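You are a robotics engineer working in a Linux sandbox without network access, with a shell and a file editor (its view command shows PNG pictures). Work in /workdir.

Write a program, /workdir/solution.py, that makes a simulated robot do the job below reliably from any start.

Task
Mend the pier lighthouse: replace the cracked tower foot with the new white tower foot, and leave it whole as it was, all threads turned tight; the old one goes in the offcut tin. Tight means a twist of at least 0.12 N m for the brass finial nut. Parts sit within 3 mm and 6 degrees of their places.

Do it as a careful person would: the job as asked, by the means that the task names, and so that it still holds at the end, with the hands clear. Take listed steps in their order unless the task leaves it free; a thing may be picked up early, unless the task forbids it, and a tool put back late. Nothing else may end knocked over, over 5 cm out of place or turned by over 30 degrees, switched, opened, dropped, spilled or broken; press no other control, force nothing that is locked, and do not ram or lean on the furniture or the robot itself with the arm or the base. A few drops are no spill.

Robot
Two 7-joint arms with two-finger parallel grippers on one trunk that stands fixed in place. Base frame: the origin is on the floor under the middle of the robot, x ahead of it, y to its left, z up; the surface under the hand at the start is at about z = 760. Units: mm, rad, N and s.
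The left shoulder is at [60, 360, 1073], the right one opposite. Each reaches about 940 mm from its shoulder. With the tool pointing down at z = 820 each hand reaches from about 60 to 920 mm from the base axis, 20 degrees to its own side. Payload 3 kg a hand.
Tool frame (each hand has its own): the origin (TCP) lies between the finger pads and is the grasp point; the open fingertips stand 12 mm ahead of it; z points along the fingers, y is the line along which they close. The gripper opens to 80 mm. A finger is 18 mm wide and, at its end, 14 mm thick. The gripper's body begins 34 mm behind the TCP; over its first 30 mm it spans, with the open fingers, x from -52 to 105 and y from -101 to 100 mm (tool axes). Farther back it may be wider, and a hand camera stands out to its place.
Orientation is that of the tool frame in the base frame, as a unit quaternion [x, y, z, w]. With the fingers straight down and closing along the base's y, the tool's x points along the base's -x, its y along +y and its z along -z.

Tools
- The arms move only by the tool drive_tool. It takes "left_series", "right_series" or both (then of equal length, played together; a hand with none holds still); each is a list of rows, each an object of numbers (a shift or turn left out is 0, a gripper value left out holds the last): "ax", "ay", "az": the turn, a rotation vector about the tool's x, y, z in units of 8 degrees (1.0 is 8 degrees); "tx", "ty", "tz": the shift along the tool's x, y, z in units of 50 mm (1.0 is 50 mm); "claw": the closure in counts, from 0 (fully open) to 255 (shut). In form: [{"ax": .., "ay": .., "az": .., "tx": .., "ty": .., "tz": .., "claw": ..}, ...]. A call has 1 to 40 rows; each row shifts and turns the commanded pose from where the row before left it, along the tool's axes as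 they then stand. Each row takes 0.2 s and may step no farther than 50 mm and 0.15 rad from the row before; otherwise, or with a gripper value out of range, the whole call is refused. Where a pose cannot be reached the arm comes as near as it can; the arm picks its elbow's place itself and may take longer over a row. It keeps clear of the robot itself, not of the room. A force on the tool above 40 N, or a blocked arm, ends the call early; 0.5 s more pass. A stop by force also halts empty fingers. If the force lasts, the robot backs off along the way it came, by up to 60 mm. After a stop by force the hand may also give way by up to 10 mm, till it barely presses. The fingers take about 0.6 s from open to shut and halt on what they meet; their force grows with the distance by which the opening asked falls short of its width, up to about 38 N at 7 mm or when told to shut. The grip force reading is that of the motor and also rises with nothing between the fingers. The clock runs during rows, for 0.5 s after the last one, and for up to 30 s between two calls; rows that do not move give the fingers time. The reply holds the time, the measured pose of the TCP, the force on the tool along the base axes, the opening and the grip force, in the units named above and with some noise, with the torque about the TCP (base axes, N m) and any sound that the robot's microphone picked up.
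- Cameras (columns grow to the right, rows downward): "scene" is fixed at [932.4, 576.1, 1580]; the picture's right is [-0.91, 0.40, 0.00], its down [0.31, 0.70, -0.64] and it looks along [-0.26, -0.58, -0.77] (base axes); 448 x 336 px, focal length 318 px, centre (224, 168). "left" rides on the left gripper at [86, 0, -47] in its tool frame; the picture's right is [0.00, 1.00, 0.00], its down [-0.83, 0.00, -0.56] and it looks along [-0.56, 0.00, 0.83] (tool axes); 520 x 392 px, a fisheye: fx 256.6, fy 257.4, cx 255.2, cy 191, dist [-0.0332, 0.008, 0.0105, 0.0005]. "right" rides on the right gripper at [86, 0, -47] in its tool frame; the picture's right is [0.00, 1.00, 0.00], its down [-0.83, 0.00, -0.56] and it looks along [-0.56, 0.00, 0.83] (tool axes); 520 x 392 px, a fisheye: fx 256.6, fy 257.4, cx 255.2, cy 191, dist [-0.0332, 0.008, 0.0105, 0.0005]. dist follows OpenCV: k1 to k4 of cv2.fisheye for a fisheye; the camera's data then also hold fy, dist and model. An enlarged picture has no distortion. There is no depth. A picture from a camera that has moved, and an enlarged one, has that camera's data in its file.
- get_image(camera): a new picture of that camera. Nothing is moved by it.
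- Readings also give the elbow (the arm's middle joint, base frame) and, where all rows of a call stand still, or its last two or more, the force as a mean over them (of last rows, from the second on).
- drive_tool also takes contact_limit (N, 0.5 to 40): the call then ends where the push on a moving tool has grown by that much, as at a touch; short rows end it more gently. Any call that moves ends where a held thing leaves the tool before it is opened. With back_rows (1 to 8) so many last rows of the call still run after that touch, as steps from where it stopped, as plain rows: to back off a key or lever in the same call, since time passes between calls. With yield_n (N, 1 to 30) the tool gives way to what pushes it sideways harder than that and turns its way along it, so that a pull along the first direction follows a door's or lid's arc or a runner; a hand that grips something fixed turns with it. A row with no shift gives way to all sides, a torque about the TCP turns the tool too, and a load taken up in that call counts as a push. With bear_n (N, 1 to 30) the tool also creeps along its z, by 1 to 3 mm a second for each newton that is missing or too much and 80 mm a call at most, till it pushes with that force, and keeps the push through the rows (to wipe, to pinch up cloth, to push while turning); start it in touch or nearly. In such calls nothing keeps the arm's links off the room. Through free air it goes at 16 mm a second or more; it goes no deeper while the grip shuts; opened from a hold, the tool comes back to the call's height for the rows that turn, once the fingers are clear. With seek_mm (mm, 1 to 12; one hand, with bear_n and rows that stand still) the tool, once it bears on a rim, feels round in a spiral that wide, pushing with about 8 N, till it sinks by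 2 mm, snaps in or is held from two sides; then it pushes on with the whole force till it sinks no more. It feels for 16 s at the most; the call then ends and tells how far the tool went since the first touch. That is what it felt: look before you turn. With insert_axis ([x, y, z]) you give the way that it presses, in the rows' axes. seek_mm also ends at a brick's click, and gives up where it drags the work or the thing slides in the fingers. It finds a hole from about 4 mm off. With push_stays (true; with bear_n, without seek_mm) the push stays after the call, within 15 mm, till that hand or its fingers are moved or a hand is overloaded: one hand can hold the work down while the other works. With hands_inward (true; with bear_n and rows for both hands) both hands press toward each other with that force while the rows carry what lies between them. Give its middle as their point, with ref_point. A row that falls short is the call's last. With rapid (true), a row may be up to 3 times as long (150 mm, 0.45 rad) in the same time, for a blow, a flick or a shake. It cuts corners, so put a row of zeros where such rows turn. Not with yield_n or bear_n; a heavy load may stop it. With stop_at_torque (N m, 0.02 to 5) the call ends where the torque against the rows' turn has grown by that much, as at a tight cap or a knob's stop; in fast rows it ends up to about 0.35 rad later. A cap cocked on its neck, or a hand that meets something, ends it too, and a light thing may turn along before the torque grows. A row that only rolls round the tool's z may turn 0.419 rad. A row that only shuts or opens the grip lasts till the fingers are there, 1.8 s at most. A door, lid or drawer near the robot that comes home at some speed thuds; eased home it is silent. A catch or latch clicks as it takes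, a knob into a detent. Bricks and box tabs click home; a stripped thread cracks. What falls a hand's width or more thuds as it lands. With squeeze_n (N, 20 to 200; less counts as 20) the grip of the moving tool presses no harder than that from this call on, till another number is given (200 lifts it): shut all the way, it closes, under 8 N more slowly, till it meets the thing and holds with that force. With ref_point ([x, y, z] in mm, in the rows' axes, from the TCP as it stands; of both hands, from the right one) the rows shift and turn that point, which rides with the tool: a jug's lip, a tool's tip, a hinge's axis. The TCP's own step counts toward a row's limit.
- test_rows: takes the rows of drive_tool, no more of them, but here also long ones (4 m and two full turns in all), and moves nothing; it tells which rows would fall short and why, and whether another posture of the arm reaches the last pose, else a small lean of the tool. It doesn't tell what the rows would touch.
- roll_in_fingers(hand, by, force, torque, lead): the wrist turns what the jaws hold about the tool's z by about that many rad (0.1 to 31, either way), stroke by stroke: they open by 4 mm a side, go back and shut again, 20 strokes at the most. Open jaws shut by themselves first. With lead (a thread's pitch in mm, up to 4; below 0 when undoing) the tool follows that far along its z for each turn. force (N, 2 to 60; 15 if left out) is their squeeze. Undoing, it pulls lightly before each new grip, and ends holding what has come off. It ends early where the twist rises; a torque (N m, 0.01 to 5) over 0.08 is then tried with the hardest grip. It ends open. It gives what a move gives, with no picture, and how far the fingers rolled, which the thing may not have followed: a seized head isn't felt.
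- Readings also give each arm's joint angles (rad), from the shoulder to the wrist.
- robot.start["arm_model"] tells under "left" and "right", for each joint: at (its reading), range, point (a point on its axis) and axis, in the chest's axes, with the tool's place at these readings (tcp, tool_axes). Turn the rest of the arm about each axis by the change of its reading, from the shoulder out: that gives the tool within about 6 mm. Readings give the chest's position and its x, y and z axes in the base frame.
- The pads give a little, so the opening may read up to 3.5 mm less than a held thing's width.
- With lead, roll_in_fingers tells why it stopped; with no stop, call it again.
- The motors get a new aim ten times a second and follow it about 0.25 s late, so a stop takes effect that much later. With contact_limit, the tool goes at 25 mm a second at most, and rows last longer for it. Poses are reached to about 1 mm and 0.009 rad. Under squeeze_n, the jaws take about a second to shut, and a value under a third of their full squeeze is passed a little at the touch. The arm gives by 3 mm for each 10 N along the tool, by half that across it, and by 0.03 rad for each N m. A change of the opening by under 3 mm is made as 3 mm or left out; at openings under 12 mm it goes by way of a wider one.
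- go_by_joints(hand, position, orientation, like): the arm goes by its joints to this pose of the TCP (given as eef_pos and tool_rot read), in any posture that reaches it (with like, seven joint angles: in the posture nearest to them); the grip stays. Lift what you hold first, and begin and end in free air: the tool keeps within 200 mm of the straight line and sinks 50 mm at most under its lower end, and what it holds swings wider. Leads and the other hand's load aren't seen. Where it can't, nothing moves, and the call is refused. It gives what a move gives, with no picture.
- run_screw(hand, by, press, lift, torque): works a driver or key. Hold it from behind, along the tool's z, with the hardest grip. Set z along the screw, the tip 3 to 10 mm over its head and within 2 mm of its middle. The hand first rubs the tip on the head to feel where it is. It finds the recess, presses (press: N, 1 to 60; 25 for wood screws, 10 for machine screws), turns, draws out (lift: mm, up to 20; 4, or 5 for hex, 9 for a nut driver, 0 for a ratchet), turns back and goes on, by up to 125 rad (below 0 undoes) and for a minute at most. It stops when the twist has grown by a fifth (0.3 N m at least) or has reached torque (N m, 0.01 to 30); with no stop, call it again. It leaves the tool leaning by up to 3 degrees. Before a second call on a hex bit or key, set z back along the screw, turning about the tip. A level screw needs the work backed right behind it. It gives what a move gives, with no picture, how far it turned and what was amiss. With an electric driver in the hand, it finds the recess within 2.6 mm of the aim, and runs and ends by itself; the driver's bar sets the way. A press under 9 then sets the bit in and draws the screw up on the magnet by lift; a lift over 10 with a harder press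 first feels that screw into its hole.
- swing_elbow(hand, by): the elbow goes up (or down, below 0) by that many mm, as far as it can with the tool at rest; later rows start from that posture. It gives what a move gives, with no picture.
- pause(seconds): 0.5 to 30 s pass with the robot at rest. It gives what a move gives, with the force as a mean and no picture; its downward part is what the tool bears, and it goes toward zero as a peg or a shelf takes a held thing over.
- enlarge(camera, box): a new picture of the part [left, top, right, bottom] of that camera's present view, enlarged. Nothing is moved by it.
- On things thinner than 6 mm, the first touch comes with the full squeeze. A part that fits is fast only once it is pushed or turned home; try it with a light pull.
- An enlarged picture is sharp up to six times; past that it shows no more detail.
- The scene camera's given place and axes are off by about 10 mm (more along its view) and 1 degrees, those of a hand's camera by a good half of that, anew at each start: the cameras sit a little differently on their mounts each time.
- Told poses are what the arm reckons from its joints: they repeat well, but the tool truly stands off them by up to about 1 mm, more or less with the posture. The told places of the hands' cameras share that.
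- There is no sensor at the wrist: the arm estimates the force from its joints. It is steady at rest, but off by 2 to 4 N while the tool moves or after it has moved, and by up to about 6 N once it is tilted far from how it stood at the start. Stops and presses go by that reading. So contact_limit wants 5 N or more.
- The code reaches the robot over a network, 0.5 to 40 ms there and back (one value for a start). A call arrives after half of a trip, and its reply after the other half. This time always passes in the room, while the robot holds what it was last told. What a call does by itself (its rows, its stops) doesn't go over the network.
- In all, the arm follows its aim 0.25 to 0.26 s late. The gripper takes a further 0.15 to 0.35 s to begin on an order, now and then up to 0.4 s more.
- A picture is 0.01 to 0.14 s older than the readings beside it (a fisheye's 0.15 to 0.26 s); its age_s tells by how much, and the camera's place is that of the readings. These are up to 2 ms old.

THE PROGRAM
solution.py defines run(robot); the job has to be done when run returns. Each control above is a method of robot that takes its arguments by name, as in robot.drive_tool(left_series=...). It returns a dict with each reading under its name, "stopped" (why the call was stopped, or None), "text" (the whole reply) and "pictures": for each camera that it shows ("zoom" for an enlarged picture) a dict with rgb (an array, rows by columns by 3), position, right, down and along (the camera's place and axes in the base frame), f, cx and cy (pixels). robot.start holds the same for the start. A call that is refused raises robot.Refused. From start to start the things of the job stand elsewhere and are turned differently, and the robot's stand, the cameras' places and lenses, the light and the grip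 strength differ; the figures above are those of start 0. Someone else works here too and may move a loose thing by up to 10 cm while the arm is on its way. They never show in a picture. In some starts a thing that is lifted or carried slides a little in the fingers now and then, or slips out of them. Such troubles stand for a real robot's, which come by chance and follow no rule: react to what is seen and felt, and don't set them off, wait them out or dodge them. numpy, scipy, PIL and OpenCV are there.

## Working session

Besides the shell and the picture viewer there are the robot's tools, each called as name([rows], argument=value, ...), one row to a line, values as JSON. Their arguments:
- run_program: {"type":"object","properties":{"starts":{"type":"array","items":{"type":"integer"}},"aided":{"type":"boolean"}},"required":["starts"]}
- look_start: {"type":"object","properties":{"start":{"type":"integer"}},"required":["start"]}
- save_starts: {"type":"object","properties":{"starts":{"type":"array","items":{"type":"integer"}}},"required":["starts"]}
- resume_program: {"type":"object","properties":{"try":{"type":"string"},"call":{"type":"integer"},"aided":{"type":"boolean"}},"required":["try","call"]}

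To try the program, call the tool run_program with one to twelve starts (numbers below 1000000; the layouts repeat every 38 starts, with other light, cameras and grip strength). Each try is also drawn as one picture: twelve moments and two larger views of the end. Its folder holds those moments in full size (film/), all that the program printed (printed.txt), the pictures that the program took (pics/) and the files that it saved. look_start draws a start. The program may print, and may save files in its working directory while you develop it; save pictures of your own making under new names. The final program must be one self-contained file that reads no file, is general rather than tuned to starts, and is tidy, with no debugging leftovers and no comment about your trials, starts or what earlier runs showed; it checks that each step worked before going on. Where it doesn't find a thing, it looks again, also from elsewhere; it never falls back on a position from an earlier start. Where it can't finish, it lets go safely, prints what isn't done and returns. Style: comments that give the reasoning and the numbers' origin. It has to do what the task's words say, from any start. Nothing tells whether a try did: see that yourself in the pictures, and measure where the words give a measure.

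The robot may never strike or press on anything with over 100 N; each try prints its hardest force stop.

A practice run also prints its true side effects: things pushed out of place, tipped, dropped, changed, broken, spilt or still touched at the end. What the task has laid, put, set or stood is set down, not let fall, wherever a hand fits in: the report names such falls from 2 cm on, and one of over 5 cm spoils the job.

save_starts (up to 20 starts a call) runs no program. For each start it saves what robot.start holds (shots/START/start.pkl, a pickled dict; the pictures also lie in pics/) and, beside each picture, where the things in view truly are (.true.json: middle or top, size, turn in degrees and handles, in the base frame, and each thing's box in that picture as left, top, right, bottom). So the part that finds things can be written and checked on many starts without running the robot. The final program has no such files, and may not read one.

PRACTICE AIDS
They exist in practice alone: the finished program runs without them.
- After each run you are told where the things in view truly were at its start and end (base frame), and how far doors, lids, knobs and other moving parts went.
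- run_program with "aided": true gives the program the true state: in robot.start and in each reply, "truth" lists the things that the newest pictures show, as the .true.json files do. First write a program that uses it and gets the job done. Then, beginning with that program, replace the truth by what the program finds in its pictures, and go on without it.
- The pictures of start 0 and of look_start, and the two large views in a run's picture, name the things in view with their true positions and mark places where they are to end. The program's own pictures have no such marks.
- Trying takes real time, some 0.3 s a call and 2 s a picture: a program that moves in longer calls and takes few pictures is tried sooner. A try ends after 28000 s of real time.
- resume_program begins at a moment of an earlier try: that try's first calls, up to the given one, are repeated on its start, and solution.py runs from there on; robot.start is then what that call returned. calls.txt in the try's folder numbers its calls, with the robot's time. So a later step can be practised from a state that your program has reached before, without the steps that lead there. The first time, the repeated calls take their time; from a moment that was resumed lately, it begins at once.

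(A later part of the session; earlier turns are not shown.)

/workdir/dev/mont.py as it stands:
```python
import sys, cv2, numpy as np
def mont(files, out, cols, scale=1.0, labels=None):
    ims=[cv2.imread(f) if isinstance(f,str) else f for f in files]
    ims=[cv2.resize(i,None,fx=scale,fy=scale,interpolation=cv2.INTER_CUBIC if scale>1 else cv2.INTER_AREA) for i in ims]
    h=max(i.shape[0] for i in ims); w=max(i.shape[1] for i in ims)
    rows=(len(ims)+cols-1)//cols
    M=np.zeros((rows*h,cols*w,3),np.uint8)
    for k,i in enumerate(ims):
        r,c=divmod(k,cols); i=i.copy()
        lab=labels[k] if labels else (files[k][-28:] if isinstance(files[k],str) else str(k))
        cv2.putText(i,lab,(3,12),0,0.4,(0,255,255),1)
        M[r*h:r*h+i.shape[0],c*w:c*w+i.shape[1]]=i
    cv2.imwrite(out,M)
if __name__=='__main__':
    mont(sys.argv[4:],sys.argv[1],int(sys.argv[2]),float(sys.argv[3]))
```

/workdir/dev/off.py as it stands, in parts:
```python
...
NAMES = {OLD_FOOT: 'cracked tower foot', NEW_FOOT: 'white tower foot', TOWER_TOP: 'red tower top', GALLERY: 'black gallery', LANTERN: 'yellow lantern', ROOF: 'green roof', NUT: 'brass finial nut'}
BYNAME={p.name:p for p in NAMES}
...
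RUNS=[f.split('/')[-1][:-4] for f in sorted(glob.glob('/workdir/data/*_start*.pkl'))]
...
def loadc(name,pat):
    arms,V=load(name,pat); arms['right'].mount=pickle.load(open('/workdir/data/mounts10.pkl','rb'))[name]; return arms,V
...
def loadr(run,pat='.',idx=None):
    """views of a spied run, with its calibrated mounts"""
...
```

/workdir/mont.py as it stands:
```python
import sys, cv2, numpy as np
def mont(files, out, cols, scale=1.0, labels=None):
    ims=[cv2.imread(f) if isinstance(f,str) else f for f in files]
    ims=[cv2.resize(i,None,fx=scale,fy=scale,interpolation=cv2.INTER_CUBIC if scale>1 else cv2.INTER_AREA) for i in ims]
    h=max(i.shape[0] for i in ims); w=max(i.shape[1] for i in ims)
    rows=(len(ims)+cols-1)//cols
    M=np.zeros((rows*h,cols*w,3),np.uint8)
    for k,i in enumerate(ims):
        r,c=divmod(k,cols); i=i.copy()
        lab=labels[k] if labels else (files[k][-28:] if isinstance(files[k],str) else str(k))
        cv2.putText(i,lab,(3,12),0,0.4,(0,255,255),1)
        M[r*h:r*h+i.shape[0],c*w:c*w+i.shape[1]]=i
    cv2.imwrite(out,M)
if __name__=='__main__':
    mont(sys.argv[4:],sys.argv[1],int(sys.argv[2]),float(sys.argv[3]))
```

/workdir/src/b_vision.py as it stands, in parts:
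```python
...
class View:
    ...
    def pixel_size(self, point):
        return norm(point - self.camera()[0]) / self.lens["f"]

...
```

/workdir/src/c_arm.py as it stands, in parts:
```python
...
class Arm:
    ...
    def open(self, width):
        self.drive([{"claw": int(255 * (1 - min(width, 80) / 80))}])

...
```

```bash
cd /workdir && cat src/c_arm.py src/d_plan.py
```

```text
# ---------------------------------------------------------------------------- the arms

def hand_balls(pos, rot, opening):
    """Balls (x, y, z, radius) that cover the fingers, the palm, the box on its back,
    the camera and the hand's neck; sizes as given and as the other hand's camera sees them."""
    balls = [(0, side * (opening / 2 + out), z, 10) for side in (-1, 1) for out, z in ((5, 4), (12, -20))]
    balls += [(x, y, z, 12) for x in (-12, 12) for y in range(-90, 91, 18) for z in (-45, -85)]
    balls += [(-44, y, z, 10) for y in (-8, 8) for z in (-53, -76)]
    balls += [(95, 0, -66, 24), (0, 0, -135, 65), (0, 0, -190, 50), (0, 0, -240, 50)]
    balls = np.array(balls, float)
    return np.c_[pos + balls[:, :3] @ rot.T, balls[:, 3]]


class Arm:
    """One arm with its gripper and its camera."""

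    def __init__(self, robot, name):
        self.robot, self.name = robot, name
        self.mount = np.zeros(6)    # how the camera truly sits, see View
        self.held, self.twist = None, 0.0   # the part in the fingers, and its heading less the hand's
        self.read(robot.start)
        model, chest = robot.start["arm_model"][name], np.array(robot.start["chest position"])
        self.home = np.array(model["at"])
        self.low, self.high = np.array(model["range"]).T
        self.pivots, self.axes = np.array(model["point"]) + chest, np.array(model["axis"])
        self.home_pos, self.home_rot = np.array(model["tcp"]) + chest, np.array(model["tool_axes"]).T
        self.shoulder = self.pivots[1]
        self.easy_yaw = yaw_of(self.rot) + self.rolled - np.arctan2(*(self.pos - self.shoulder)[1::-1])

    def read(self, reply):
        self.pos = np.array(reply[self.name + "_eef_pos"])
        self.rot = Rotation.from_quat(reply[self.name + "_tool_rot"]).as_matrix()
        self.joints = np.array(reply[self.name + "_joint angles"])
        self.gap = reply[self.name + "_finger_gap"]

    def chain(self, joints):
        """The tool's pose and each joint's point and axis at these joint angles."""
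        rot, shift, pivots, axes = np.eye(3), np.zeros(3), [], []
        for pivot, axis, angle in zip(self.pivots, self.axes, joints - self.home):
            pivots.append(rot @ pivot + shift)
            axes.append(rot @ axis)
            step = rotation(axis * angle)
            shift, rot = shift + rot @ (pivot - step @ pivot), rot @ step
        return rot @ self.home_pos + shift, rot @ self.home_rot, np.array(pivots), np.array(axes)

    def posture(self, pos, rot):
        """Joint angles for a pose, elbow up, and their room to the limits (< 0: out of reach)."""
        middle, half = (self.low + self.high) / 2, (self.high - self.low) / 2
        best = self.joints, -1.0
        for roll in (-1.7, 1.7):
            joints = np.r_[self.home[:6], middle[6] + roll]
            for count in range(50):
                here, turned, pivots, axes = self.chain(joints)
                miss = np.r_[(pos - here) / 300, cv2.Rodrigues(rot @ turned.T)[0].ravel()]
                slope = np.vstack([np.cross(axes, here - pivots).T / 300, axes.T])
                inverse = slope.T @ np.linalg.inv(slope @ slope.T + 1e-3 * np.eye(6))
                wish = np.zeros(7)
                if count < 40:      # the last rounds only close the miss
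                    wish = -0.5 * ((joints - middle) / half) ** 5
                    wish[:3] += np.cross(axes[:3], pivots[3] - pivots[:3])[:, 2] / 1000
                step = inverse @ (miss - slope @ wish) + wish
                joints = np.clip(joints + step / max(1, 2 * np.abs(step).max()), self.low, self.high)
            # The elbow (joint 4) is straight at 0.47, well before its own limit.
            room = min((half - np.abs(joints - middle)).min(), abs(joints[3] - 0.47) + 0.05)
            if norm(miss) < 0.004 and room > best[1]:
                best = joints, room
        return best

    def wrist_balls(self, joints):
        """Balls (x, y, z, radius) that cover the wrist and the forearm, which bulges to one side."""
        _, _, pivots, axes = self.chain(joints)
        wrist, side = pivots[5], -axes[5]
        back = axes[4] * np.sign(axes[4] @ (pivots[3] - wrist))
        return np.array([[*(wrist + aside * side + behind * back), 52]
                         for aside, behind in ((0, 0), (40, 0), (80, 0), (70, 60), (55, 120), (0, 200))])

    def rows(self, poses, step=45.0, long_way=False, pace=0.14):
        """Rows from the present pose through the given ones, in straight lines."""
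        rows, pos, rot = [], self.pos, self.rot
        for goal, goal_rot in poses:
            yaw = wrap(yaw_of(goal_rot) - yaw_of(rot))
            if long_way and abs(yaw) > 0.2:
                yaw -= TURN * np.sign(yaw)
            swing = rotation_vector(rotation(-yaw * UP) @ goal_rot @ rot.T)
            count = int(max(norm(goal - pos) / step, np.hypot(yaw, norm(swing)) / pace)) + 1
            stride, first = (goal - pos) / count, rot
            for share in np.arange(1, count + 1) / count:
                turned = rotation(share * yaw * UP) @ rotation(share * swing) @ first
                values = np.r_[rot.T @ stride / 50, np.degrees(rotation_vector(rot.T @ turned)) / 8]
                rows.append(dict(zip(("tx", "ty", "tz", "ax", "ay", "az"), values.tolist())))
                rot = turned
            pos = goal
        return rows

    def drive(self, rows, **options):
        """Play rows; False if they were cut short by a touch or by the arm's reach."""
        for first in range(0, len(rows), 40):
            reply = self.robot.drive_tool(**{self.name + "_series": rows[first:first + 40]}, **options)
            self.read(reply)
            if self.held and (self.gap < self.held.width / 2 or "left the tool" in reply["text"]):
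                part, self.held = self.held, None
                raise Setback("the %s slipped out of the fingers" % part.name)
            if reply["stopped"] or "out of reach" in reply["text"]:
                return False
        return True

    def move(self, pos, rot=None, step=45.0, long_way=False, **options):
        if not self.drive(self.rows([(pos, self.rot if rot is None else rot)], step, long_way), **options):
            raise Blocked("the %s arm was stopped on its way" % self.name)

    def rise(self, height):
        if self.pos[2] < height - 2:
            self.move(at(self.pos, height), step=20.0)

    def swing(self, pos, rot, then=()):
        """Go to a pose, turning whichever way round lets the arm also reach the places to come."""
        for long_way in (False, True):
            rows = self.rows([(place, rot) for place in (pos, *then)], 120.0, long_way, pace=0.3)
            if "every row is in reach" in self.robot.test_rows(**{self.name + "_series": rows})["text"]:
                self.move(pos, rot, long_way=long_way)
                return True
        return False

    def unwind(self, pos, rot, like):
        """Change the posture by a joint move. It may sag by 50 mm, so it is made that much higher."""
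        self.swing(at(self.pos, max(self.pos[2], CLEAR + 50)), self.rot)
        try:
            self.read(self.robot.go_by_joints(
                hand=self.name, position=at(pos, max(pos[2], CLEAR + 50)).tolist(),
                orientation=Rotation.from_matrix(rot).as_quat().tolist(), like=like.tolist()))
        except self.robot.Refused:
            return False
        return True

    def travel(self, pos, rot, work=None):
        """Go to a pose over the top of things, in a posture that also reaches the place of work."""
        self.rise(CLEAR)
        over, then = at(pos, max(CLEAR, pos[2])), [pos, pos if work is None else work]
        # Upright, at half the reach and with the last joint mid-range, the hand can turn every way.
        bearing = np.arctan2(*(pos + self.pos - 2 * self.shoulder)[1::-1])
        hub = at(self.shoulder + 520 * towards(bearing), CLEAR + 50), facing(bearing + self.easy_yaw)
        detours = (lambda: True,
                   lambda: self.swing(*hub) or self.unwind(*hub, self.posture(*hub)[0]),
                   lambda: self.unwind(pos, rot, self.posture(then[1], rot)[0]),
                   lambda: self.unwind(hub[0], rot, self.posture(then[1], rot)[0]))
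        if not any(detour() and self.swing(over, rot, then) for detour in detours):
            raise Blocked("the %s arm has no way to its place" % self.name)
        if pos[2] < CLEAR:      # down among the things it goes slowly, ready to stop
            self.move(pos, rot, contact_limit=18)

    def feel_down(self, pos, rot, step=2.0):
        """Sink to pos or onto what is in the way; returns by how much it stays above pos."""
        touch = np.inf
        # Joint friction shifts the force reading by up to 8 N, so a touch is more, and is felt twice.
        while not self.drive(self.rows([(pos, rot)], step), contact_limit=9) and touch - self.pos[2] > 1:
            touch = self.pos[2]
            self.move(self.pos + 2 * UP, rot)
        return self.pos[2] - pos[2]

    def open(self, width):
        self.drive([{"claw": int(255 * (1 - min(width, 80) / 80))}])

    def shut(self):
        self.drive([{"claw": 255}])

    def grip(self, part, heading):
        """Shut the fingers on a part, and check by their opening that they have it."""
        self.shut()
        if abs(self.gap - part.width) > 3:
            self.open(part.width + 16)
            raise Setback("the fingers missed the %s" % part.name)
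        self.held, self.twist = part, heading - yaw_of(self.rot)

    def release(self, margin=16):
        self.held = None
        self.open(self.gap + margin)

    def roll(self, angle, advance=0.0):
        """Rows that roll about the fingers' axis (clockwise from above) and advance along it."""
        count = int(abs(angle) / 0.41) + 1
        return [{"az": float(np.degrees(angle) / 8 / count), "tz": float(advance / 50 / count)}] * count

    @property
    def rolled(self):
        """How far the last joint stands clockwise from the middle of its range."""
        return (self.joints[6] - (self.low[6] + self.high[6]) / 2) * np.sign(self.axes[6] @ self.home_rot[:, 2])

    def rest(self):
        """Up and out to its own side, where the other arm has room."""
        place = at(self.shoulder * [1, 1.2, 1] + [340, 0, 0], TABLE + 340)
        if norm(self.pos - place) > 20:
            self.travel(place, facing(0))

    def look(self):
        """A wide picture. It lags by a quarter second, so the arm first stands still."""
        self.drive(STILL)
        return View(self.robot.get_image(camera=self.name)["pictures"][self.name], self)

    def look_at(self, points):
        """An enlarged picture that takes in these points."""
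        self.drive(STILL)
        lens = dict(self.robot.start["pictures"][self.name], position=self.pos + self.rot @ CAMERA)
        turned = self.rot @ Rotation.from_quat(self.robot.start[self.name + "_tool_rot"]).as_matrix().T
        for axis in ("right", "down", "along"):
            lens[axis] = turned @ lens[axis]
        pixels, size = View(lens, self).project(np.array(points)), np.array(lens["rgb"].shape[1::-1])
        half = np.clip(np.ptp(pixels, axis=0).max() / 2, 44, size[1] / 2 - 1)     # sharp up to six times
        middle = np.clip((pixels.min(0) + pixels.max(0)) / 2, half, size - half)
        box = [int(side) for side in np.r_[middle - half, middle + half]]
        return View(self.robot.enlarge(camera=self.name, box=box)["pictures"]["zoom"], self)


# --------------------------------------------------------------------------- the bench

def turns(pos, liked, lean, step=YAWS[1], cost=0.0):
    """Options (cost, TCP, orientation) for a hand at pos, turned from the liked yaw in such steps."""
    return [(cost + 0.8 * np.sqrt(abs(wrap(turn))), pos, facing(liked + turn, lean))
            for turn in np.arange(0, TURN - 0.01, step)]


class Bench:
    """What is known to be on the table, and where a hand has room among it."""

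    def __init__(self):
        self.pier = self.tin = None             # their poses; the rod stands on the pier's middle
        self.stack = [OLD_FOOT, *UPPER_PARTS]   # on the rod, from below
        self.places = {}                        # the poses of the parts on the table or in the tin
        self.headings = {}                      # how these are turned about their axes
        self.bare_votes = self.all_votes = 0.0
        self.free = None                        # distance to the nearest thing; < 0 within things

    def note(self, view):
        bare, weight = bare_table(view)
        self.bare_votes, self.all_votes = self.bare_votes + bare * weight, self.all_votes + weight
        bare = (self.bare_votes > 0.6 * self.all_votes + 0.01).astype(np.uint8)
        outside, inside = (cv2.distanceTransform(mask, cv2.DIST_L2, 5) for mask in (bare, 1 - bare))
        self.free = CELL * (outside - inside)

    def posts(self, but):
        """The known things as upright cylinders (x, y, radius, height), the tower first."""
        posts = [(*self.pier[:2], 24, 156)]
        posts += [(*(self.pier[:3] + step * towards(self.pier[3]))[:2], 14, 24) for step in (-55, -35, 35, 55)]
        posts += [(x, y, 2, z - TABLE) for x, y, z in placed(TIN_RIM[::3, 0], self.tin)]
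        posts += [(*waist(part, pose)[:2], part.radius, max(part.height, 16))
                  for part, pose in self.places.items() if part is not but]
        return np.array(posts)

    def crowding(self, balls, posts, pos):
        """A cost for coming within 15 mm of known things, and a milder one for the others,
        which are taken to be the taller the wider they are."""
        if norm(pos[:2] - self.pier[:2]) < 10:      # working on the tower itself
            posts = posts[1:]
        beside = np.maximum(norm(balls[:, None, :2] - posts[:, :2]) - posts[:, 2], 0)
        above = np.maximum(balls[:, 2:3] - TABLE - posts[:, 3], 0)
        room = (np.hypot(beside, above) - balls[:, 3:]).min()
        unknown = (beside.min(1) > 45) & (norm(balls[:, :2] - pos[:2]) > 45)
        guessed = np.clip(10 - 2 * on_plan(self.free, balls[:, :2]), 0, 170) * unknown
        return 20 * ramp(room, 15, -8) ** 2 + 3 * ramp(TABLE + guessed - balls[:, 2] + balls[:, 3], 0, 40).max()

    def stance(self, arm, part, options):
        """The TCP and orientation, among the options, that leave the hand and the arm's joints most room."""
        posts, best = self.posts(part), (np.inf, None, None)
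        options = [(cost + self.crowding(hand_balls(pos, rot, part.width + 14), posts, pos), pos, rot)
                   for cost, pos, rot in options]
        for cost, pos, rot in sorted(options, key=lambda option: option[0]):
            if cost > best[0] - 0.2:
                break
            joints, room = arm.posture(pos, rot)
            if room > 0:
                room = min(room, arm.posture(at(pos + ASIDE * towards(yaw_of(rot)), CLEAR), rot)[1])
            cost += 6 * ramp(room, 0.6, 0) ** 2 + 3 * self.crowding(arm.wrist_balls(joints), posts, pos)
            if room > 0 and cost < best[0]:
                best = cost, pos, rot
        if best[1] is None:
            raise Trouble("the %s hand can't reach the place of the %s" % (arm.name, part.name))
        return best[1:]

    def free_spots(self, arms, near):
        """The best few (cost, place) to stand a part: on bare table, apart, and in easy reach."""
        spots = PLAN[::10, ::10].reshape(-1, 2)
        cost = 20 * ramp(on_plan(self.free, spots), 50, 10) ** 2 + norm(spots - near[:2]) / 250
        keep_off = [(self.pier, 130), (self.tin, 130)]
        for pose, apart in keep_off + [(pose, 120 if part is NEW_FOOT else 70) for part, pose in self.places.items()]:
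            cost += 20 * ramp(norm(spots - pose[:2]), apart, apart - 25) ** 2
        for arm in arms:
            cost += 10 * ramp(np.abs(norm(spots - arm.shoulder[:2]) - 550), 200, 350) ** 2
        return [(cost[index], spots[index]) for index in np.argsort(cost)[:20]]
```

```bash
cd /workdir && cat src/e_survey.py
```

```text
# ---------------------------------------------------------------------- finding things

REACH = 810     # from the shoulder; farther out a hand can't lean every way
LOOKOUTS = [np.array([x, y]) for x in (450, 800) for y in (-600, -250, 100, 450)]
# A thing that is there matches by about 0.6, and one that isn't by under 0.3. Less is asked of the
# tower, whose drawing leaves out more, and more of a part that is sought among lookalikes.
TOWER_THERE, THERE, SURELY_THERE = 0.33, 0.4, 0.5


class Eyes:
    """Finds the things with the hands' cameras and keeps the bench's knowledge of them up to date."""

    def __init__(self, arms, bench):
        self.arms, self.bench, self.active = arms, bench, arms[0]
        self.workers = arms     # after the survey, only those with a calibrated camera

    def use(self, arm):
        """One arm works at a time, with the other out of its way."""
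        for other in self.arms:
            if other is not arm:
                other.rest()
        self.active = arm
        return arm

    def arm_for(self, place, liked):
        return min(self.workers, key=lambda arm: max(norm(place[:2] - arm.shoulder[:2]), REACH) - (arm is liked))

    def look_over(self, spot, yaw):
        """A wide picture with the spot near its middle: the camera looks 34 degrees ahead of the fingers."""
        if not self.active.held:
            self.active.open(max(self.active.gap + 5, 38))      # the fingers may be shut on the rod
        arm = self.use(self.arm_for(spot, self.active))
        out = at(spot, arm.shoulder[2]) - 90 * towards(yaw) - arm.shoulder
        arm.travel(at(arm.shoulder + out * np.clip(norm(out), 380, 740) / norm(out), TABLE + 270), facing(yaw))
        if not arm.held:
            arm.open(80)
        view = arm.look()
        self.bench.note(view)
        return view

    def likely_places(self, name, near, signs):
        """Yield (picture, place) from three sides of where a thing should be, then from all over the table."""
        lookouts = [(near[:2], yaw) for yaw in (0, 1.1, -1.1)]
        lookouts += [(spot, 0) for spot in sorted(LOOKOUTS, key=lambda spot: norm(spot - near[:2]))]
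        for spot, yaw in lookouts:
            try:
                view = self.look_over(spot, yaw)
            except Blocked:
                continue
            for cell in peaks(signs(view) * np.exp(-(norm(PLAN - spot) / 350) ** 2), 4):
                yield view, PLAN[cell]
        raise Trouble("the %s is nowhere to be seen" % name)

    def find_oblong(self, name, near, signs, shape, top, enough):
        """Find the pier or the tin. The first of them that a camera sees also serves to calibrate it."""
        for wide, xy in self.likely_places(name, near, signs):
            arm, raw = wide.arm, not wide.arm.mount.any()
            view = arm.look_at(cage(xy, 95, 0, top))
            poses = [standing(xy, 0, near[3] + turn) for turn in np.arange(-3, 3) * np.pi / 6]
            pose, score = fit(view, shape, poses, (27, 27, 27 * raw, 0.26, 0), 4.5)
            if score > enough:
                return self.calibrate_on(view, shape, standing(pose, 0, pose[3]), top, enough) if raw else pose

    def calibrate_on(self, view, shape, pose, top, enough):
        arm, views = view.arm, [view]
        arm.travel(at(pose, TABLE + top + 80), facing(0))
        for roll, height in ((-2.35, 80), (-0.8, 25), (2.35, 80), (0.8, 25)):
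            arm.move(at(pose, TABLE + top + height))
            arm.drive(arm.roll(roll - arm.rolled))
            views.append(arm.look_at(cage(pose, 75, 0, 28) + cage(pose, 30, top, top)))
        pose, score = calibrate(views, shape, pose)
        if score < enough:
            arm.mount = np.zeros(6)
            raise Setback("the pictures for calibrating the %s camera disagree" % arm.name)
        return pose

    def find_tower(self):
        stack = self.bench.stack
        self.bench.pier = self.find_oblong("lighthouse", self.bench.pier, lambda view: tower_signs(view, stack),
                                           tower_shape(stack), NUT.seat + NUT.height, TOWER_THERE)

    def find_tin(self):
        self.bench.tin = self.find_oblong("offcut tin", self.bench.tin, tin_signs, TIN, 80, SURELY_THERE)

    def survey(self, views):
        """Find everything, beginning with the first pictures, whose cameras disagree by some 20 mm."""
        def best_place(signs):
            layer = sum(blur(cv2.dilate(signs(view), np.ones((9, 9))), 3) for view in views)
            return standing(PLAN[np.unravel_index(layer.argmax(), layer.shape)])

        bench = self.bench
        for view in views:
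            bench.note(view)
        bench.tin, bench.pier = best_place(tin_signs), best_place(lambda view: tower_signs(view, bench.stack))
        self.active = self.arm_for(bench.tin, self.active)      # if it can, one arm does it all
        self.find_tower()
        self.find_tin()
        self.workers = [arm for arm in self.arms if arm.mount.any()]
        self.find_part(NEW_FOOT, bench.pier)

    def find_part(self, part, near):
        """Find a part that isn't where it was: back on the rod, or on the table whichever way up."""
        bench, shape, looked_at = self.bench, part_shape(part), None
        its_turn = part.seat == OLD_FOOT.seat + sum(below.height for below in bench.stack)
        for wide, xy in self.likely_places(part.name, near, lambda view: part_signs(view, part)):
            if its_turn and wide is not looked_at and norm(near[:2] - bench.pier[:2]) < 60:
                looked_at = wide
                if self.height_on_rod(wide.arm.look_at(cage(bench.pier, 30, 20, 160)), part) is not None:
                    return bench.stack.append(part)
            if any(norm(xy - pose[:2]) < 25 for pose in [bench.pier, *bench.places.values()]):
                continue
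            view = wide.arm.look_at(cage(xy, part.radius + 20, 0, part.height))
            pose, score = fit(view, shape, resting_poses(part, xy), (15, 15, 0, 0, 0), 2.5, (5, 5, 2, 0.2, 0.1))
            if score > SURELY_THERE and colour_share(wide, part, pose) > 0.15:
                bench.places[part] = pose
                return

    def watch_tower(self, arm, also=()):
        """Look at the tower from where the hand is. The pier is loose, and creeps while it is worked on."""
        bench = self.bench
        view = arm.look_at(cage(bench.pier, 26, 0, 160) + list(also))
        pose, score = fit(view, tower_shape(bench.stack), bench.pier, (6, 6, 0, 0.3, 0))
        if score < TOWER_THERE:
            self.find_tower()
            raise Setback("the pier wasn't where it had been")
        bench.pier = pose
        return view

    def height_on_rod(self, view, part):
        """How far over its seat a part sits on the rod; None if it isn't there."""
        pose, score = fit(view, part_shape(part), standing(self.bench.pier, part.seat + 3), (1, 1, 6, 0, 0), 1.0)
        return pose[2] - TABLE - part.seat if score > TOWER_THERE else None

    def watch_part(self, arm, part, pose):
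        """The exact pose of a part that should lie under the open hand."""
        view = arm.look_at(cage(waist(part, pose), 42, 0, part.height))
        upright = abs(pose[4]) < 0.4
        spans = (7.5, 7.5, 1, 0, 0) if upright else (7.5, 7.5, 3, 0.1, 0.03)
        pose, score = fit(view, part_shape(part), pose * [1, 1, 1, 1, not upright], spans)
        if score < THERE:
            raise Setback("the %s wasn't where it had been" % part.name)
        self.bench.headings[part] = true_heading(view, part, pose, self.bench.headings.get(part, 0.0))
        return pose


def held_pose(view, part):
    """How a part sits in the fingers. It can slide along the pads and tilt between them.
    A flat part looks much the same when tilted either way from the line of sight, so less tilt wins."""
    nominal = np.r_[view.pos - part.grip * UP, yaw_of(view.rot), 0]
    fits = [fit(view, part_shape(part), nominal + [0, 0, 0, 0, tilt], (9, 9, 6, 0, 0), doubt=(3, 3, 3, 0, 0.1))
            for tilt in (-0.24, -0.12, 0, 0.12, 0.24)]
    return max(fits, key=lambda pair: pair[1] - 0.3 * abs(pair[0][4]))
```

```bash
cd /workdir && cat src/f_job.py
```

```text
# ----------------------------------------------------------------------------- the job

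PITCH = 0.8             # of the rod's M5 thread
THREAD = 4.4            # how far over its seat the nut leaves the thread, as pictures show it
STROKE = 5.1            # the last joint's range, less a margin
PRESS = 7 * GIVE        # 7 N on the nut keep the loose pier from turning along, and start the thread
NUT_OPEN = 38           # the fingers swing back round the nut with 9 mm to spare


class Job:
    """The steps of the repair. Each starts from what the bench knows, so it can be tried again."""

    def __init__(self, robot):
        self.robot, self.bench = robot, Bench()
        self.arms = [Arm(robot, "right"), Arm(robot, "left")]
        self.eyes = Eyes(self.arms, self.bench)
        self.arm = self.arms[0]     # the one that works on the tower
        self.rod_yaw = 0.0          # and the side from which it does
        self.wound = 0.0            # how far the nut has been turned onto the thread
        pictures = robot.start["pictures"]
        self.first_views = [View(pictures["scene"])] + [View(pictures[arm.name], arm) for arm in self.arms]

    def steps(self):
        """What there is to do: (in words, the step, the part that it needs)."""
        return ([("find the things", self.survey, None)]
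                + [("take off the " + part.name, self.take_off, part) for part in UPPER_PARTS[::-1]]
                + [("put the cracked foot in the tin", self.discard, OLD_FOOT)]
                + [("put on the " + part.name, self.put_on, part) for part in [NEW_FOOT, *UPPER_PARTS]]
                + [("take the hands away", self.withdraw, None)])

    def attempt(self, step, part):
        for _ in range(10):
            try:
                if part not in [None, *self.bench.stack, *self.bench.places, *(arm.held for arm in self.arms)]:
                    last_seen = self.eyes.active.pos
                    self.eyes.find_tower()      # a falling part may have pushed the pier
                    self.eyes.find_part(part, last_seen)
                return step(part) if part else step()
            except Setback as setback:
                print("Trying again: %s." % setback)
        raise Trouble("the step kept going wrong")

    def survey(self):
        self.eyes.survey(self.first_views)
        self.arm = self.eyes.arm_for(self.bench.pier, self.eyes.active)

    # Carrying parts

    def approach(self, arm, part, options, above, aside=0.0):
        """Choose among the options and go to so far above it; returns its TCP and orientation."""
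        self.eyes.use(arm)
        while True:
            pos, rot = self.bench.stance(arm, part, options)
            try:
                arm.travel(pos + above * UP + aside * towards(yaw_of(rot)), rot, pos)
                return pos, rot
            except Blocked:
                options = [option for option in options
                           if norm(option[1] - pos) > 60 or norm(rotation_vector(option[2] @ rot.T)) > 0.4]

    def take(self, arm, part):
        """Get a part upright into this hand. What only the other hand reaches comes by way of the table."""
        other = self.arms[1 - self.arms.index(arm)]
        if arm.held:
            return
        if other.held or self.eyes.arm_for(self.bench.places.get(part, self.bench.pier), arm) is other:
            self.take(other, part)
            self.park(other, self.arms)
        if part in self.bench.stack:
            self.lift_off(part)
        else:
            self.pick(arm, part)

    def pick(self, arm, part):
        bench, pose = self.bench, self.bench.places[part]
        if abs(pose[4]) > 0.4:
            self.stand_up(arm, part)
        # Gripped as it was taken off, it goes back turned as it was.
        liked = self.rod_yaw + bench.headings.get(part, bench.pier[3]) - bench.pier[3]
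        self.grasp(arm, part, turns(at(pose, TABLE + part.grip), liked, part.lean))

    def grasp(self, arm, part, options):
        arm.open(70)
        pos, rot = self.approach(arm, part, options, 45)
        expected = self.bench.places.pop(part)
        pose = self.eyes.watch_part(arm, part, expected)
        pos = at(pos + waist(part, pose) - waist(part, expected), pos[2])
        arm.open(part.width + 14)
        arm.move(pos + 30 * UP, rot)
        if arm.feel_down(pos, rot, 5) > 4:
            raise Setback("something is in the way of the fingers at the %s" % part.name)
        arm.grip(part, self.bench.headings[part])

    def stand_up(self, arm, part):
        """Tip a fallen part toward upright by as much as the hand can swing over the table: from its
        camera nearly touching to its back nearly touching. Set down within 45 degrees, it rights itself."""
        pose, forward, back = self.bench.places[part], np.radians(48), np.radians(-24)
        middle = waist(part, pose)
        pos, step = at(middle, max(middle[2], TABLE + 15)), YAWS[1] if pose[4] > 2.8 else TURN
        self.grasp(arm, part, turns(pos, pose[3], forward, step) + turns(pos, pose[3] + np.pi, back, step))
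        self.park(arm, [arm], back if arm.rot[2, 0] > 0 else forward)
        del self.bench.places[part]
        raise Setback("the %s had to be stood up" % part.name)

    def park(self, arm, arms, lean=None):
        """Stand the held part on free table, in reach of these arms."""
        part, options = arm.held, []
        for cost, spot in self.bench.free_spots(arms, self.bench.pier):
            options += turns(at(spot, TABLE + part.grip), yaw_of(arm.rot), lean or part.lean, cost=cost)
        self.set_down(arm, *self.approach(arm, part, options, 25))

    def set_down(self, arm, pos, rot):
        """Let go only once the table bears the part, then see that it stands."""
        part = arm.held
        if not 1.5 < arm.feel_down(at(pos, TABLE + 8), rot) < part.grip + 12:
            raise Setback("the %s didn't come down on the table" % part.name)
        arm.release(10)
        arm.rise(pos[2] + 45)
        self.bench.headings[part] = arm.twist + yaw_of(rot)
        self.bench.places[part] = self.eyes.watch_part(arm, part, standing(pos))

    # Taking the tower apart

    def lift_off(self, part):
        arm, bench = self.arm, self.bench
        height = TABLE + part.seat + part.grip
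        arm.open(70)
        _, rot = self.approach(arm, part, turns(at(bench.pier, height), self.rod_yaw, part.lean), TABLE + 180 - height)
        self.eyes.watch_tower(arm)
        arm.open(part.width + 16)
        arm.move(at(bench.pier, TABLE + 175), rot)
        if arm.feel_down(at(bench.pier, height), rot, 5) > 4:
            raise Setback("something is in the way of the fingers at the %s" % part.name)
        if part is NUT:
            self.unscrew()
        else:
            self.rod_yaw = yaw_of(rot)
        bench.stack.remove(part)
        arm.grip(part, bench.pier[3])
        arm.move(at(arm.pos, TABLE + TIP + part.grip + 15), step=15.0)

    def take_off(self, part):
        self.take(self.arm, part)
        self.park(self.arm, [self.arm])

    def discard(self, part):
        arm, bench = self.eyes.arm_for(self.bench.tin, self.arm), self.bench
        self.take(arm, part)
        _, rot = self.approach(arm, part, turns(at(bench.tin, TABLE + part.grip), bench.tin[3] + np.pi / 2, part.lean),
                               130, ASIDE)
        pose, score = fit(arm.look_at(cage(bench.tin, 95, 0, 28)), TIN, bench.tin, (6, 6, 0, 0.1, 0))
        if score < SURELY_THERE:
            self.eyes.find_tin()
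            raise Setback("the tin wasn't where it had been")
        bench.tin = pose
        arm.move(at(pose, TABLE + part.grip + 50), rot)
        self.set_down(arm, at(pose, TABLE + part.grip), rot)

    # Building it up again

    def put_on(self, part):
        arm, bench = self.arm, self.bench
        if not (part is NUT and part in bench.stack and self.wound):
            self.take(arm, part)
            self.thread(part)
            self.wound = 0.0
        if part is NUT:
            return self.tighten()
        arm.rise(TABLE + 175)
        height = self.eyes.height_on_rod(self.eyes.watch_tower(arm), part)
        if height is None or height > 3:
            bench.stack.remove(part)
            raise Setback("the %s isn't on its seat" % part.name)

    def thread(self, part):
        """Lead the held part over the rod and down onto its seat; the nut onto the top of the thread."""
        arm, bench = self.arm, self.bench
        liked = self.rod_yaw + wrap(bench.pier[3] - arm.twist - self.rod_yaw, part.repeat)
        options = turns(at(bench.pier, TABLE + part.seat + part.grip), liked, part.lean, part.repeat)
        self.approach(arm, part, options, TIP + 12 - part.seat, 0 if part is NUT else ASIDE)
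        # The bore clears the rod by 0.5 mm. One picture of both the part and the rod's tip
        # gives their distance to 0.3 mm, since the camera's errors are the same for both.
        view = self.eyes.watch_tower(arm, cage(arm.pos, part.radius + 5, TIP, TIP + 12 + part.height))
        tip = at(search(view, ROD_TIP, bench.pier, (1.5, 1.5, 0, 0, 0), 0.3), TABLE + TIP)
        pose, score = held_pose(view, part)
        if score < THERE or abs(pose[4]) > 0.11:
            self.regrip("the %s has slid in the fingers" % part.name)
        # The rod has room between palm and camera for a few degrees more or less of lean.
        heading = true_heading(view, part, pose, arm.twist + yaw_of(arm.rot))
        rot = facing(yaw_of(arm.rot) + np.clip(wrap(bench.pier[3] - heading, part.repeat), -0.1, 0.1),
                     part.lean and part.lean - np.clip(pose[4], -0.06, 0.04))
        entry, grip = tip - (placed(np.outer((0, part.grip), UP), pose) - arm.pos) @ arm.rot @ rot.T
        for nudge in ((0, 0, 0), (1.2, 0, 0), (-1.2, 0, 0), (0, 1.2, 0), (0, -1.2, 0)):
            for height in (9, 4):       # the second move takes up what the first fell short
                arm.move(entry + nudge + height * UP, rot)
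            if arm.feel_down(entry + nudge - 8 * UP, rot) < 6:
                break
        else:
            self.regrip("the %s didn't go onto the rod" % part.name)
        seat = at(grip + nudge, entry[2] - TIP + part.seat)
        if part is NUT:
            down = (self.eyes.height_on_rod(self.eyes.watch_tower(arm), NUT) or np.inf) < THREAD + 3
        else:
            down = abs(arm.feel_down(seat - 5 * UP, rot, 5) - 5) < 3
        if not down:
            self.regrip("the %s stuck on the rod" % part.name)
        arm.release()
        bench.stack.append(part)

    def regrip(self, why):
        self.park(self.arm, [self.arm])
        raise Setback(why)

    # The nut

    def grip_nut(self, roll):
        """Swing the open fingers back to this roll and take the nut anew; returns its height over its seat."""
        arm, bench = self.arm, self.bench
        arm.open(NUT_OPEN)
        if norm(arm.pos - at(bench.pier, TABLE + 152)) > 12:
            arm.travel(at(bench.pier, TABLE + 155), facing(yaw_of(arm.rot)))
        arm.drive(arm.roll(roll - arm.rolled))
        height = self.eyes.height_on_rod(self.eyes.watch_tower(arm), NUT)
        if height is not None:
            arm.move(at(bench.pier, TABLE + NUT.seat + NUT.grip + np.clip(height, 0, 5)), facing(yaw_of(arm.rot)))
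            arm.shut()
        if abs(arm.gap - NUT.width) > 3:
            bench.stack.remove(NUT)
            raise Setback("the nut isn't on the rod")
        return height

    def turn_nut(self, angle, press=PRESS):
        arm = self.arm
        arm.drive(arm.roll(0, press) + arm.roll(angle, PITCH * angle / TURN) + arm.roll(0, -press))

    def loosen(self):
        """Break the nut loose by a small turn, pressing harder if the pier turns along."""
        for press in (PRESS, 2 * PRESS, 3 * PRESS):
            self.grip_nut(STROKE / 2)
            heading = self.bench.pier[3]
            self.turn_nut(-0.2, press)
            self.eyes.watch_tower(self.arm)
            if self.bench.pier[3] - heading < 0.1:
                return
        raise Trouble("the nut is seized")

    def unscrew(self):
        """Undo the nut till it has stopped rising, then try by a small lift that the pier stays behind."""
        arm, bench, strokes_at_top = self.arm, self.bench, 0
        self.loosen()
        for _ in range(12):
            strokes_at_top += self.grip_nut(STROKE / 2) > THREAD - 0.7
            self.turn_nut(-STROKE)
            if strokes_at_top == 4:
                break
        arm.move(arm.pos + 7 * UP)
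        view = arm.look_at(cage(bench.pier, 26, 0, 167))
        if fit(view, tower_shape(bench.stack), bench.pier, (3, 3, 7.5, 0.1, 0))[0][2] > TABLE + 3.5:
            arm.move(arm.pos - 7 * UP)
            arm.release()
            raise Setback("the nut was still on its thread")

    def tighten(self):
        """Run the nut down, then go on in small steps till the pier turns along. Pressed down with 7 N
        on corners 70 mm out it takes a twist of 0.25 N m or more for that, twice what is asked."""
        arm, bench = self.arm, self.bench
        while (self.wound + STROKE) * PITCH / TURN < THREAD + 0.2:
            self.grip_nut(-STROKE / 2)
            self.turn_nut(STROKE)
            self.wound += STROKE
        for _ in range(4):
            height, heading = self.grip_nut(-STROKE / 2), bench.pier[3]
            arm.drive(arm.roll(0, PRESS))
            while arm.rolled < STROKE / 2 and heading - bench.pier[3] < 0.06:
                if not arm.drive(arm.roll(0.22, PITCH * 0.22 / TURN)):
                    break
                self.eyes.watch_tower(arm)
            if heading - bench.pier[3] >= 0.06:
                break
        arm.open(NUT_OPEN)
        if min(height, self.eyes.height_on_rod(self.eyes.watch_tower(arm), NUT) or height) > THREAD / 2:
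            self.wound = 0.0
            raise Setback("the nut didn't run down to the roof")

    def withdraw(self):
        for arm in self.arms:
            arm.rest()

    def give_up(self):
        """Set down what is held and lift the hands clear, as far as that can be done."""
        for arm in self.arms:
            with suppress(Trouble, self.robot.Refused):
                if arm.held:
                    self.park(arm, [arm])
            with suppress(Trouble, self.robot.Refused):
                if arm.held:
                    arm.feel_down(at(arm.pos, TABLE), arm.rot, 5)
                arm.release()
                arm.rise(CLEAR)


def run(robot):
    job = Job(robot)
    steps = job.steps()
    for done, (_, step, part) in enumerate(steps):
        try:
            job.attempt(step, part)
        except (Trouble, robot.Refused) as trouble:
            job.give_up()
            print("Stopped: %s. Not done: %s." % (trouble, ", ".join(words for words, _, _ in steps[done:])))
            return
    print("The lighthouse is mended and the cracked foot is in the tin.")
```

```bash
cd /workdir && cat dev/off.py dev/h1.py dev/spy.py dev/ed.py dev/build.sh dev/pr.sh; ls data runs 2>/dev/null | head -60
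```

```text
# offline helpers
import pickle,glob,re,sys,time,numpy as np,cv2
sys.path.insert(0,'/workdir/dev')
np.set_printoptions(precision=2,suppress=True,linewidth=200)
import types
S=types.ModuleType('S'); sys.modules['S']=S
exec(compile(''.join(open(f).read() for f in ['/workdir/src/a_base.py','/workdir/src/b_vision.py']+sorted(glob.glob('/workdir/src/b[0-9]*.py'))+sorted(glob.glob('/workdir/src/[c-z]*.py'))),'all','exec'),S.__dict__)
globals().update({k:v for k,v in S.__dict__.items() if not k.startswith('__')})
from mont import mont
NAMES = {OLD_FOOT: 'cracked tower foot', NEW_FOOT: 'white tower foot', TOWER_TOP: 'red tower top', GALLERY: 'black gallery', LANTERN: 'yellow lantern', ROOF: 'green roof', NUT: 'brass finial nut'}
BYNAME={p.name:p for p in NAMES}
class FakeArm:
    def __init__(s,name): s.name=name; s.mount=np.zeros(6)
    read=Arm.read
def load(name,pat='.'):
    arms={h:FakeArm(h) for h in('left','right')}; out=[]
    for i,tag,rep,last,T in pickle.load(open('/workdir/data/%s.pkl'%name,'rb')):
        if not re.search(pat,tag): continue
        for c,p in rep['pictures'].items():
            a=None
            if c!='scene':
                a=arms[min(arms,key=lambda h:norm(np.array(p['position'])-last[h+'_eef_pos']))]; a.read(last)
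                if norm(a.pos-p['position'])>130: a=None
            v=View(p,a); v.tag,v.i,v.T,v.cam=tag,i,T,c; out.append(v)
    return arms,out
RUNS=[f.split('/')[-1][:-4] for f in sorted(glob.glob('/workdir/data/*_start*.pkl'))]
def draw(view,items,scale=1.5,im=None):
    if im is None: im=cv2.resize(view.rgb.astype(np.uint8)[...,::-1],None,fx=scale,fy=scale,interpolation=cv2.INTER_CUBIC)
    for k,(shape,pose) in enumerate(items):
        for u in view.project(placed(shape.seen(view,pose)[:,0],pose)):
            cv2.circle(im,tuple((((u+.5)*scale-.5)*16).astype(int).tolist()),14,[(255,0,255),(0,255,255),(255,255,0)][k%3],-1,cv2.LINE_AA,4)
    return im
def tpose(T,name):
    t=T[name]; return np.array([*t['centre'][:2],t['foot_top_z'][0],np.radians(t['yaw']),0])
ALL=[OLD_FOOT,TOWER_TOP,GALLERY,LANTERN,ROOF,NUT]; NEW=[NEW_FOOT]+ALL[1:]
def loadc(name,pat):
    arms,V=load(name,pat); arms['right'].mount=pickle.load(open('/workdir/data/mounts10.pkl','rb'))[name]; return arms,V
def stats(name,E,sc=None):
    E=np.array(E); print('%-22s n=%3d'%(name,len(E)),'mean',E.mean(0),'sd',E.std(0),'max',abs(E).max(0),*(['score',np.percentile(sc,[0,10,50])] if sc else []))
def bias(v): return np.r_[v.pos+v.rot@CAMERA-v.lens['position'],0,0]
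def loadr(run,pat='.',idx=None):
    """views of a spied run, with its calibrated mounts"""
    arms={h:FakeArm(h) for h in('left','right')}; out=[]
    for m in re.finditer(r'calibrated (\w+) \[([^\]]*)\]',open('/workdir/runs/%s/printed.txt'%run).read()): arms[m[1]].mount=np.array(m[2].split(),float)
    for i,(tag,rep,last,T,call,args) in enumerate(pickle.load(open('/workdir/runs/%s/log.pkl'%run,'rb'))):
        if call not in('enlarge','get_image') or not re.search(pat,tag) or (idx and i not in idx): continue
        for c,p in rep['pictures'].items():
            a=arms.get(args['camera'])
            if a: a.read(last)
            v=View(p,a); v.tag,v.i,v.T,v.cam,v.run=tag,i,T,c,run; v.part=BYNAME.get(tag.split(':')[1]); out.append(v)
    return out
def crop(v,items,centre,size=300,scale=1.5):
    u=v.project(centre[None])[0]*scale; return cv2.getRectSubPix(draw(v,items,scale),(size,size),(float(u[0]),float(u[1])))
from off import *
V=loadr('018_start100','thread/watch',[290,317,344,371]); ims=[]
for v in V:
    p,sc=held_pose(v,v.part); n=np.r_[v.pos-v.part.grip*UP,yaw_of(v.rot),0]; sh=part_shape(v.part)
    ims+=[crop(v,it,n[:3]+10*UP,420,1.6) for it in([],[(sh,p)],[(sh,fit(v,sh,n,(3,3,3,0,0))[0])])]
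mont(ims[0::3]+ims[1::3]+ims[2::3],'v/a.png',4)


import pickle, time, traceback, sys, functools
np.set_printoptions(precision=2, suppress=True, linewidth=200)
NAMES = {OLD_FOOT: 'cracked tower foot', NEW_FOOT: 'white tower foot', TOWER_TOP: 'red tower top', GALLERY: 'black gallery', LANTERN: 'yellow lantern', ROOF: 'green roof', NUT: 'brass finial nut'}
HOOK = []
class Spy:
    def __init__(s, robot):
        s.r = robot; s.start = robot.start; s.Refused = robot.Refused; s.log = []; s.truth = {}; s.last = robot.start; s.note('start', {}, robot.start)
    def note(s, name, k, rep):
        if 'left_eef_pos' in rep: s.last = rep
        f = sys._getframe(); tag = []; part = ''
        while f:
            if isinstance(f.f_locals.get('self'), (Job, Eyes)):
                tag.append(f.f_code.co_name); part = getattr(f.f_locals.get('part'), 'name', part)
            f = f.f_back
        s.tag = '/'.join(tag[::-1][1:]) + ':' + part
        for t in rep.get('truth') or []:
            n = t['name'] + ('' if 'centre' in t else '_top'); o = s.truth.get(n)
            if o and n in [*NAMES.values(), 'model pier', 'offcut tin']:
                c = np.array(t['centre'])
                if norm(c - o['centre']) > 6 and min(norm(c - s.last[h + '_eef_pos']) for h in ('left', 'right')) > 25: print('  ** JUMP', len(s.log), s.tag, n, o['centre'], c, t.get('tilt'))
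            s.truth[n] = t
        s.log.append((s.tag, {a: b for a, b in rep.items() if a != 'truth'}, {a: b for a, b in s.last.items() if a not in ('pictures', 'text', 'truth', 'arm_model')}, dict(s.truth), name, {a: (len(b) if 'series' in a else b) for a, b in k.items()}))
        if rep.get('heard') or name == 'go_by_joints' or (rep.get('stopped') and k.get('contact_limit') != 9): print('  !', len(s.log) - 1, s.tag, name, rep.get('heard'), str(rep.get('stopped'))[:100])
        return rep
    def __getattr__(s, name):
        def f(**k):
            for h in HOOK: h(s, name, k)
            try: return s.note(name, k, getattr(s.r, name)(**k))
            except s.Refused as e: print('  ! refused', name, e, k.get('position')); raise
        return f
def say(*a): print('%3d %5.1f' % (len(SPY.log) - 1, SPY.last['time']), *a)
def tru(n):
    t = SPY.truth.get(NAMES.get(n, n)); return np.array([*t['centre'][:2], t['foot_top_z'][0], t['yaw'], t['tilt']]) if t else np.zeros(5)
def deg(p): return p * [1, 1, 1, 57.3, 57.3]
def after(cls, name, show):
    old = getattr(cls, name)
    def new(*a, **k):
        r = old(*a, **k); show(r, *a, **k); return r
    setattr(cls, name, new)
FITS = []
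_fit, _held = fit, held_pose
def fit(*a, **k):
    r = _fit(*a, **k); FITS.append((len(SPY.log) - 1, sys._getframe(1).f_code.co_name, SPY.tag, *r))
    if FITS[-1][1] in ('find_part', 'find_oblong', 'discard', 'unscrew') or (FITS[-1][1] != 'held_pose' and r[1] < 0.4): say('  fit', FITS[-1][1], deg(r[0]).round(), '%.2f' % r[1])
    return r
def held_pose(view, part):
    p, sc = r = _held(view, part); say('held', part.name, (placed(part.grip * UP, p)[0] - view.pos) @ facing(p[3]), 'tilt %.1f (%d) score %.2f' % (p[4] * 57.3, tru(part)[4], sc)); return r
after(Eyes, 'calibrate_on', lambda r, s, v, *a: say('calibrated', v.arm.name, v.arm.mount, deg(r)))
after(Eyes, 'survey', lambda r, s, *a: say('survey', deg(s.bench.pier) - tru('model pier'), deg(s.bench.tin) - tru('offcut tin')))
after(Eyes, 'find_part', lambda r, s, p, n: say('found', p.name, deg(s.bench.places[p]).round() if p in s.bench.places else 'on rod', tru(p)))
after(Job, 'approach', lambda r, s, arm, p, *a: say('at', SPY.tag, r[0].round(), round(yaw_of(r[1]) * 57.3), 'j4 %.2f' % arm.joints[3]))
after(Job, 'grip_nut', lambda r, s, a: print('(%.1f %d)' % (r, tru(NUT)[2] - 896), end=' '))
after(Job, 'put_on', lambda r, s, p: say('ON', p.name, (tru(p) - tru('model pier') - [0, 0, p.seat, 0, 0]), 'mod %.0f' % wrap((tru(p) - tru('model pier'))[3], np.degrees(p.repeat)), 'pier', deg(s.bench.pier).round()))
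_run = run
def run(robot):
    global SPY
    SPY = Spy(robot); t = time.process_time()
    try: _run(SPY)
    except Exception: print(traceback.format_exc()[-1200:])
    finally: say('cpu', time.process_time() - t); pickle.dump(SPY.log, open('log.pkl', 'wb')); pickle.dump(FITS, open('fits.pkl', 'wb')); print('\n' * 2000)
def edit(p,*pairs):
    p='/workdir/src/'+p+'.py'; s=open(p).read()
    for a,b in pairs:
        if isinstance(a,tuple):
            i=s.index(a[0]); j=s.index(a[1],i) if a[1] else len(s); s=s[:i]+b+s[j:]
        else:
            assert s.count(a)==1,(p,a,s.count(a)); s=s.replace(a,b)
    open(p,'w').write(s)
#!/bin/bash
cd /workdir; cat src/a_base.py src/b_vision.py src/b2_fit.py src/b3_shapes.py src/b4_find.py src/c_arm.py src/d_plan.py src/e_survey.py src/f_job.py "$@" > solution.py; python3 -m py_compile solution.py && wc -l solution.py; python3 -m pyflakes solution.py 2>/dev/null | head
#!/bin/bash
grep -v '^$' /workdir/runs/$1/printed.txt | cut -c1-${2:-200}
data:
014_start0.pkl
014_start22.pkl
014_start6.pkl
015_start100.pkl
015_start101.pkl
015_start102.pkl
015_start103.pkl
015_start104.pkl
015_start105.pkl
015_start106.pkl
015_start107.pkl
015_start108.pkl
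015_start113.pkl
015_start114.pkl
015_start131.pkl
mounts.pkl
mounts00.pkl
mounts10.pkl
mounts11.pkl

runs:
003_start1
004_start2
005_start2
006_start2
006_start6
007_start6
008_start2
009_start2
010_start2
011_start2
012_start13
012_start15
012_start2
012_start3
012_start5
012_start7
013_start2
013_start3
014_start0
014_start22
014_start6
015_start100
015_start101
015_start102
015_start103
015_start104
015_start105
015_start106
015_start107
015_start108
015_start113
015_start114
015_start131
016_start100
016_start101
016_start114
017_start100
017_start101
```

```bash
cd /workdir/dev && export OMP_NUM_THREADS=1 OPENBLAS_NUM_THREADS=1 && cat > h2.py <<'E'
from off import *
V=loadr('018_start100','thread/watch',[290,317,344,371,399,623])
for r in RUNS:
    try: _,W=loadc(r,'^held')
    except KeyError: continue
    for v in W: v.part=BYNAME[v.tag[5:]]; v.run=r
    V+=W
pickle.dump([(v.run,v.i) for v in V],open('/tmp/hv.pkl','wb'))
print(len(V))
for v in V:
    t=v.T.get(NAMES[v.part]); 
    if t['tilt']>=2: print(v.run,v.i,v.part.name,t['tilt'],v.cam,v.rgb.shape,round(v.pixel_size(v.pos),2))
print(V[0].T[NAMES[V[0].part]])
E
python3 h2.py
```

```text
70
018_start100 290 new foot 3 zoom (520, 520, 3) 0.2
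018_start100 317 red tower top 2 zoom (520, 520, 3) 0.18
015_start100 304 lantern 4 zoom (520, 520, 3) 0.14
015_start103 319 roof 3 zoom (520, 520, 3) 0.15
015_start107 253 red tower top 5 zoom (520, 520, 3) 0.17
{'name': 'white tower foot', 'centre': [642.0, -101.0, 934.0], 'size': [44.0, 44.0, 36.0], 'yaw': 145.0, 'tilt': 3, 'foot_top_z': [915.0, 954.0]}
```

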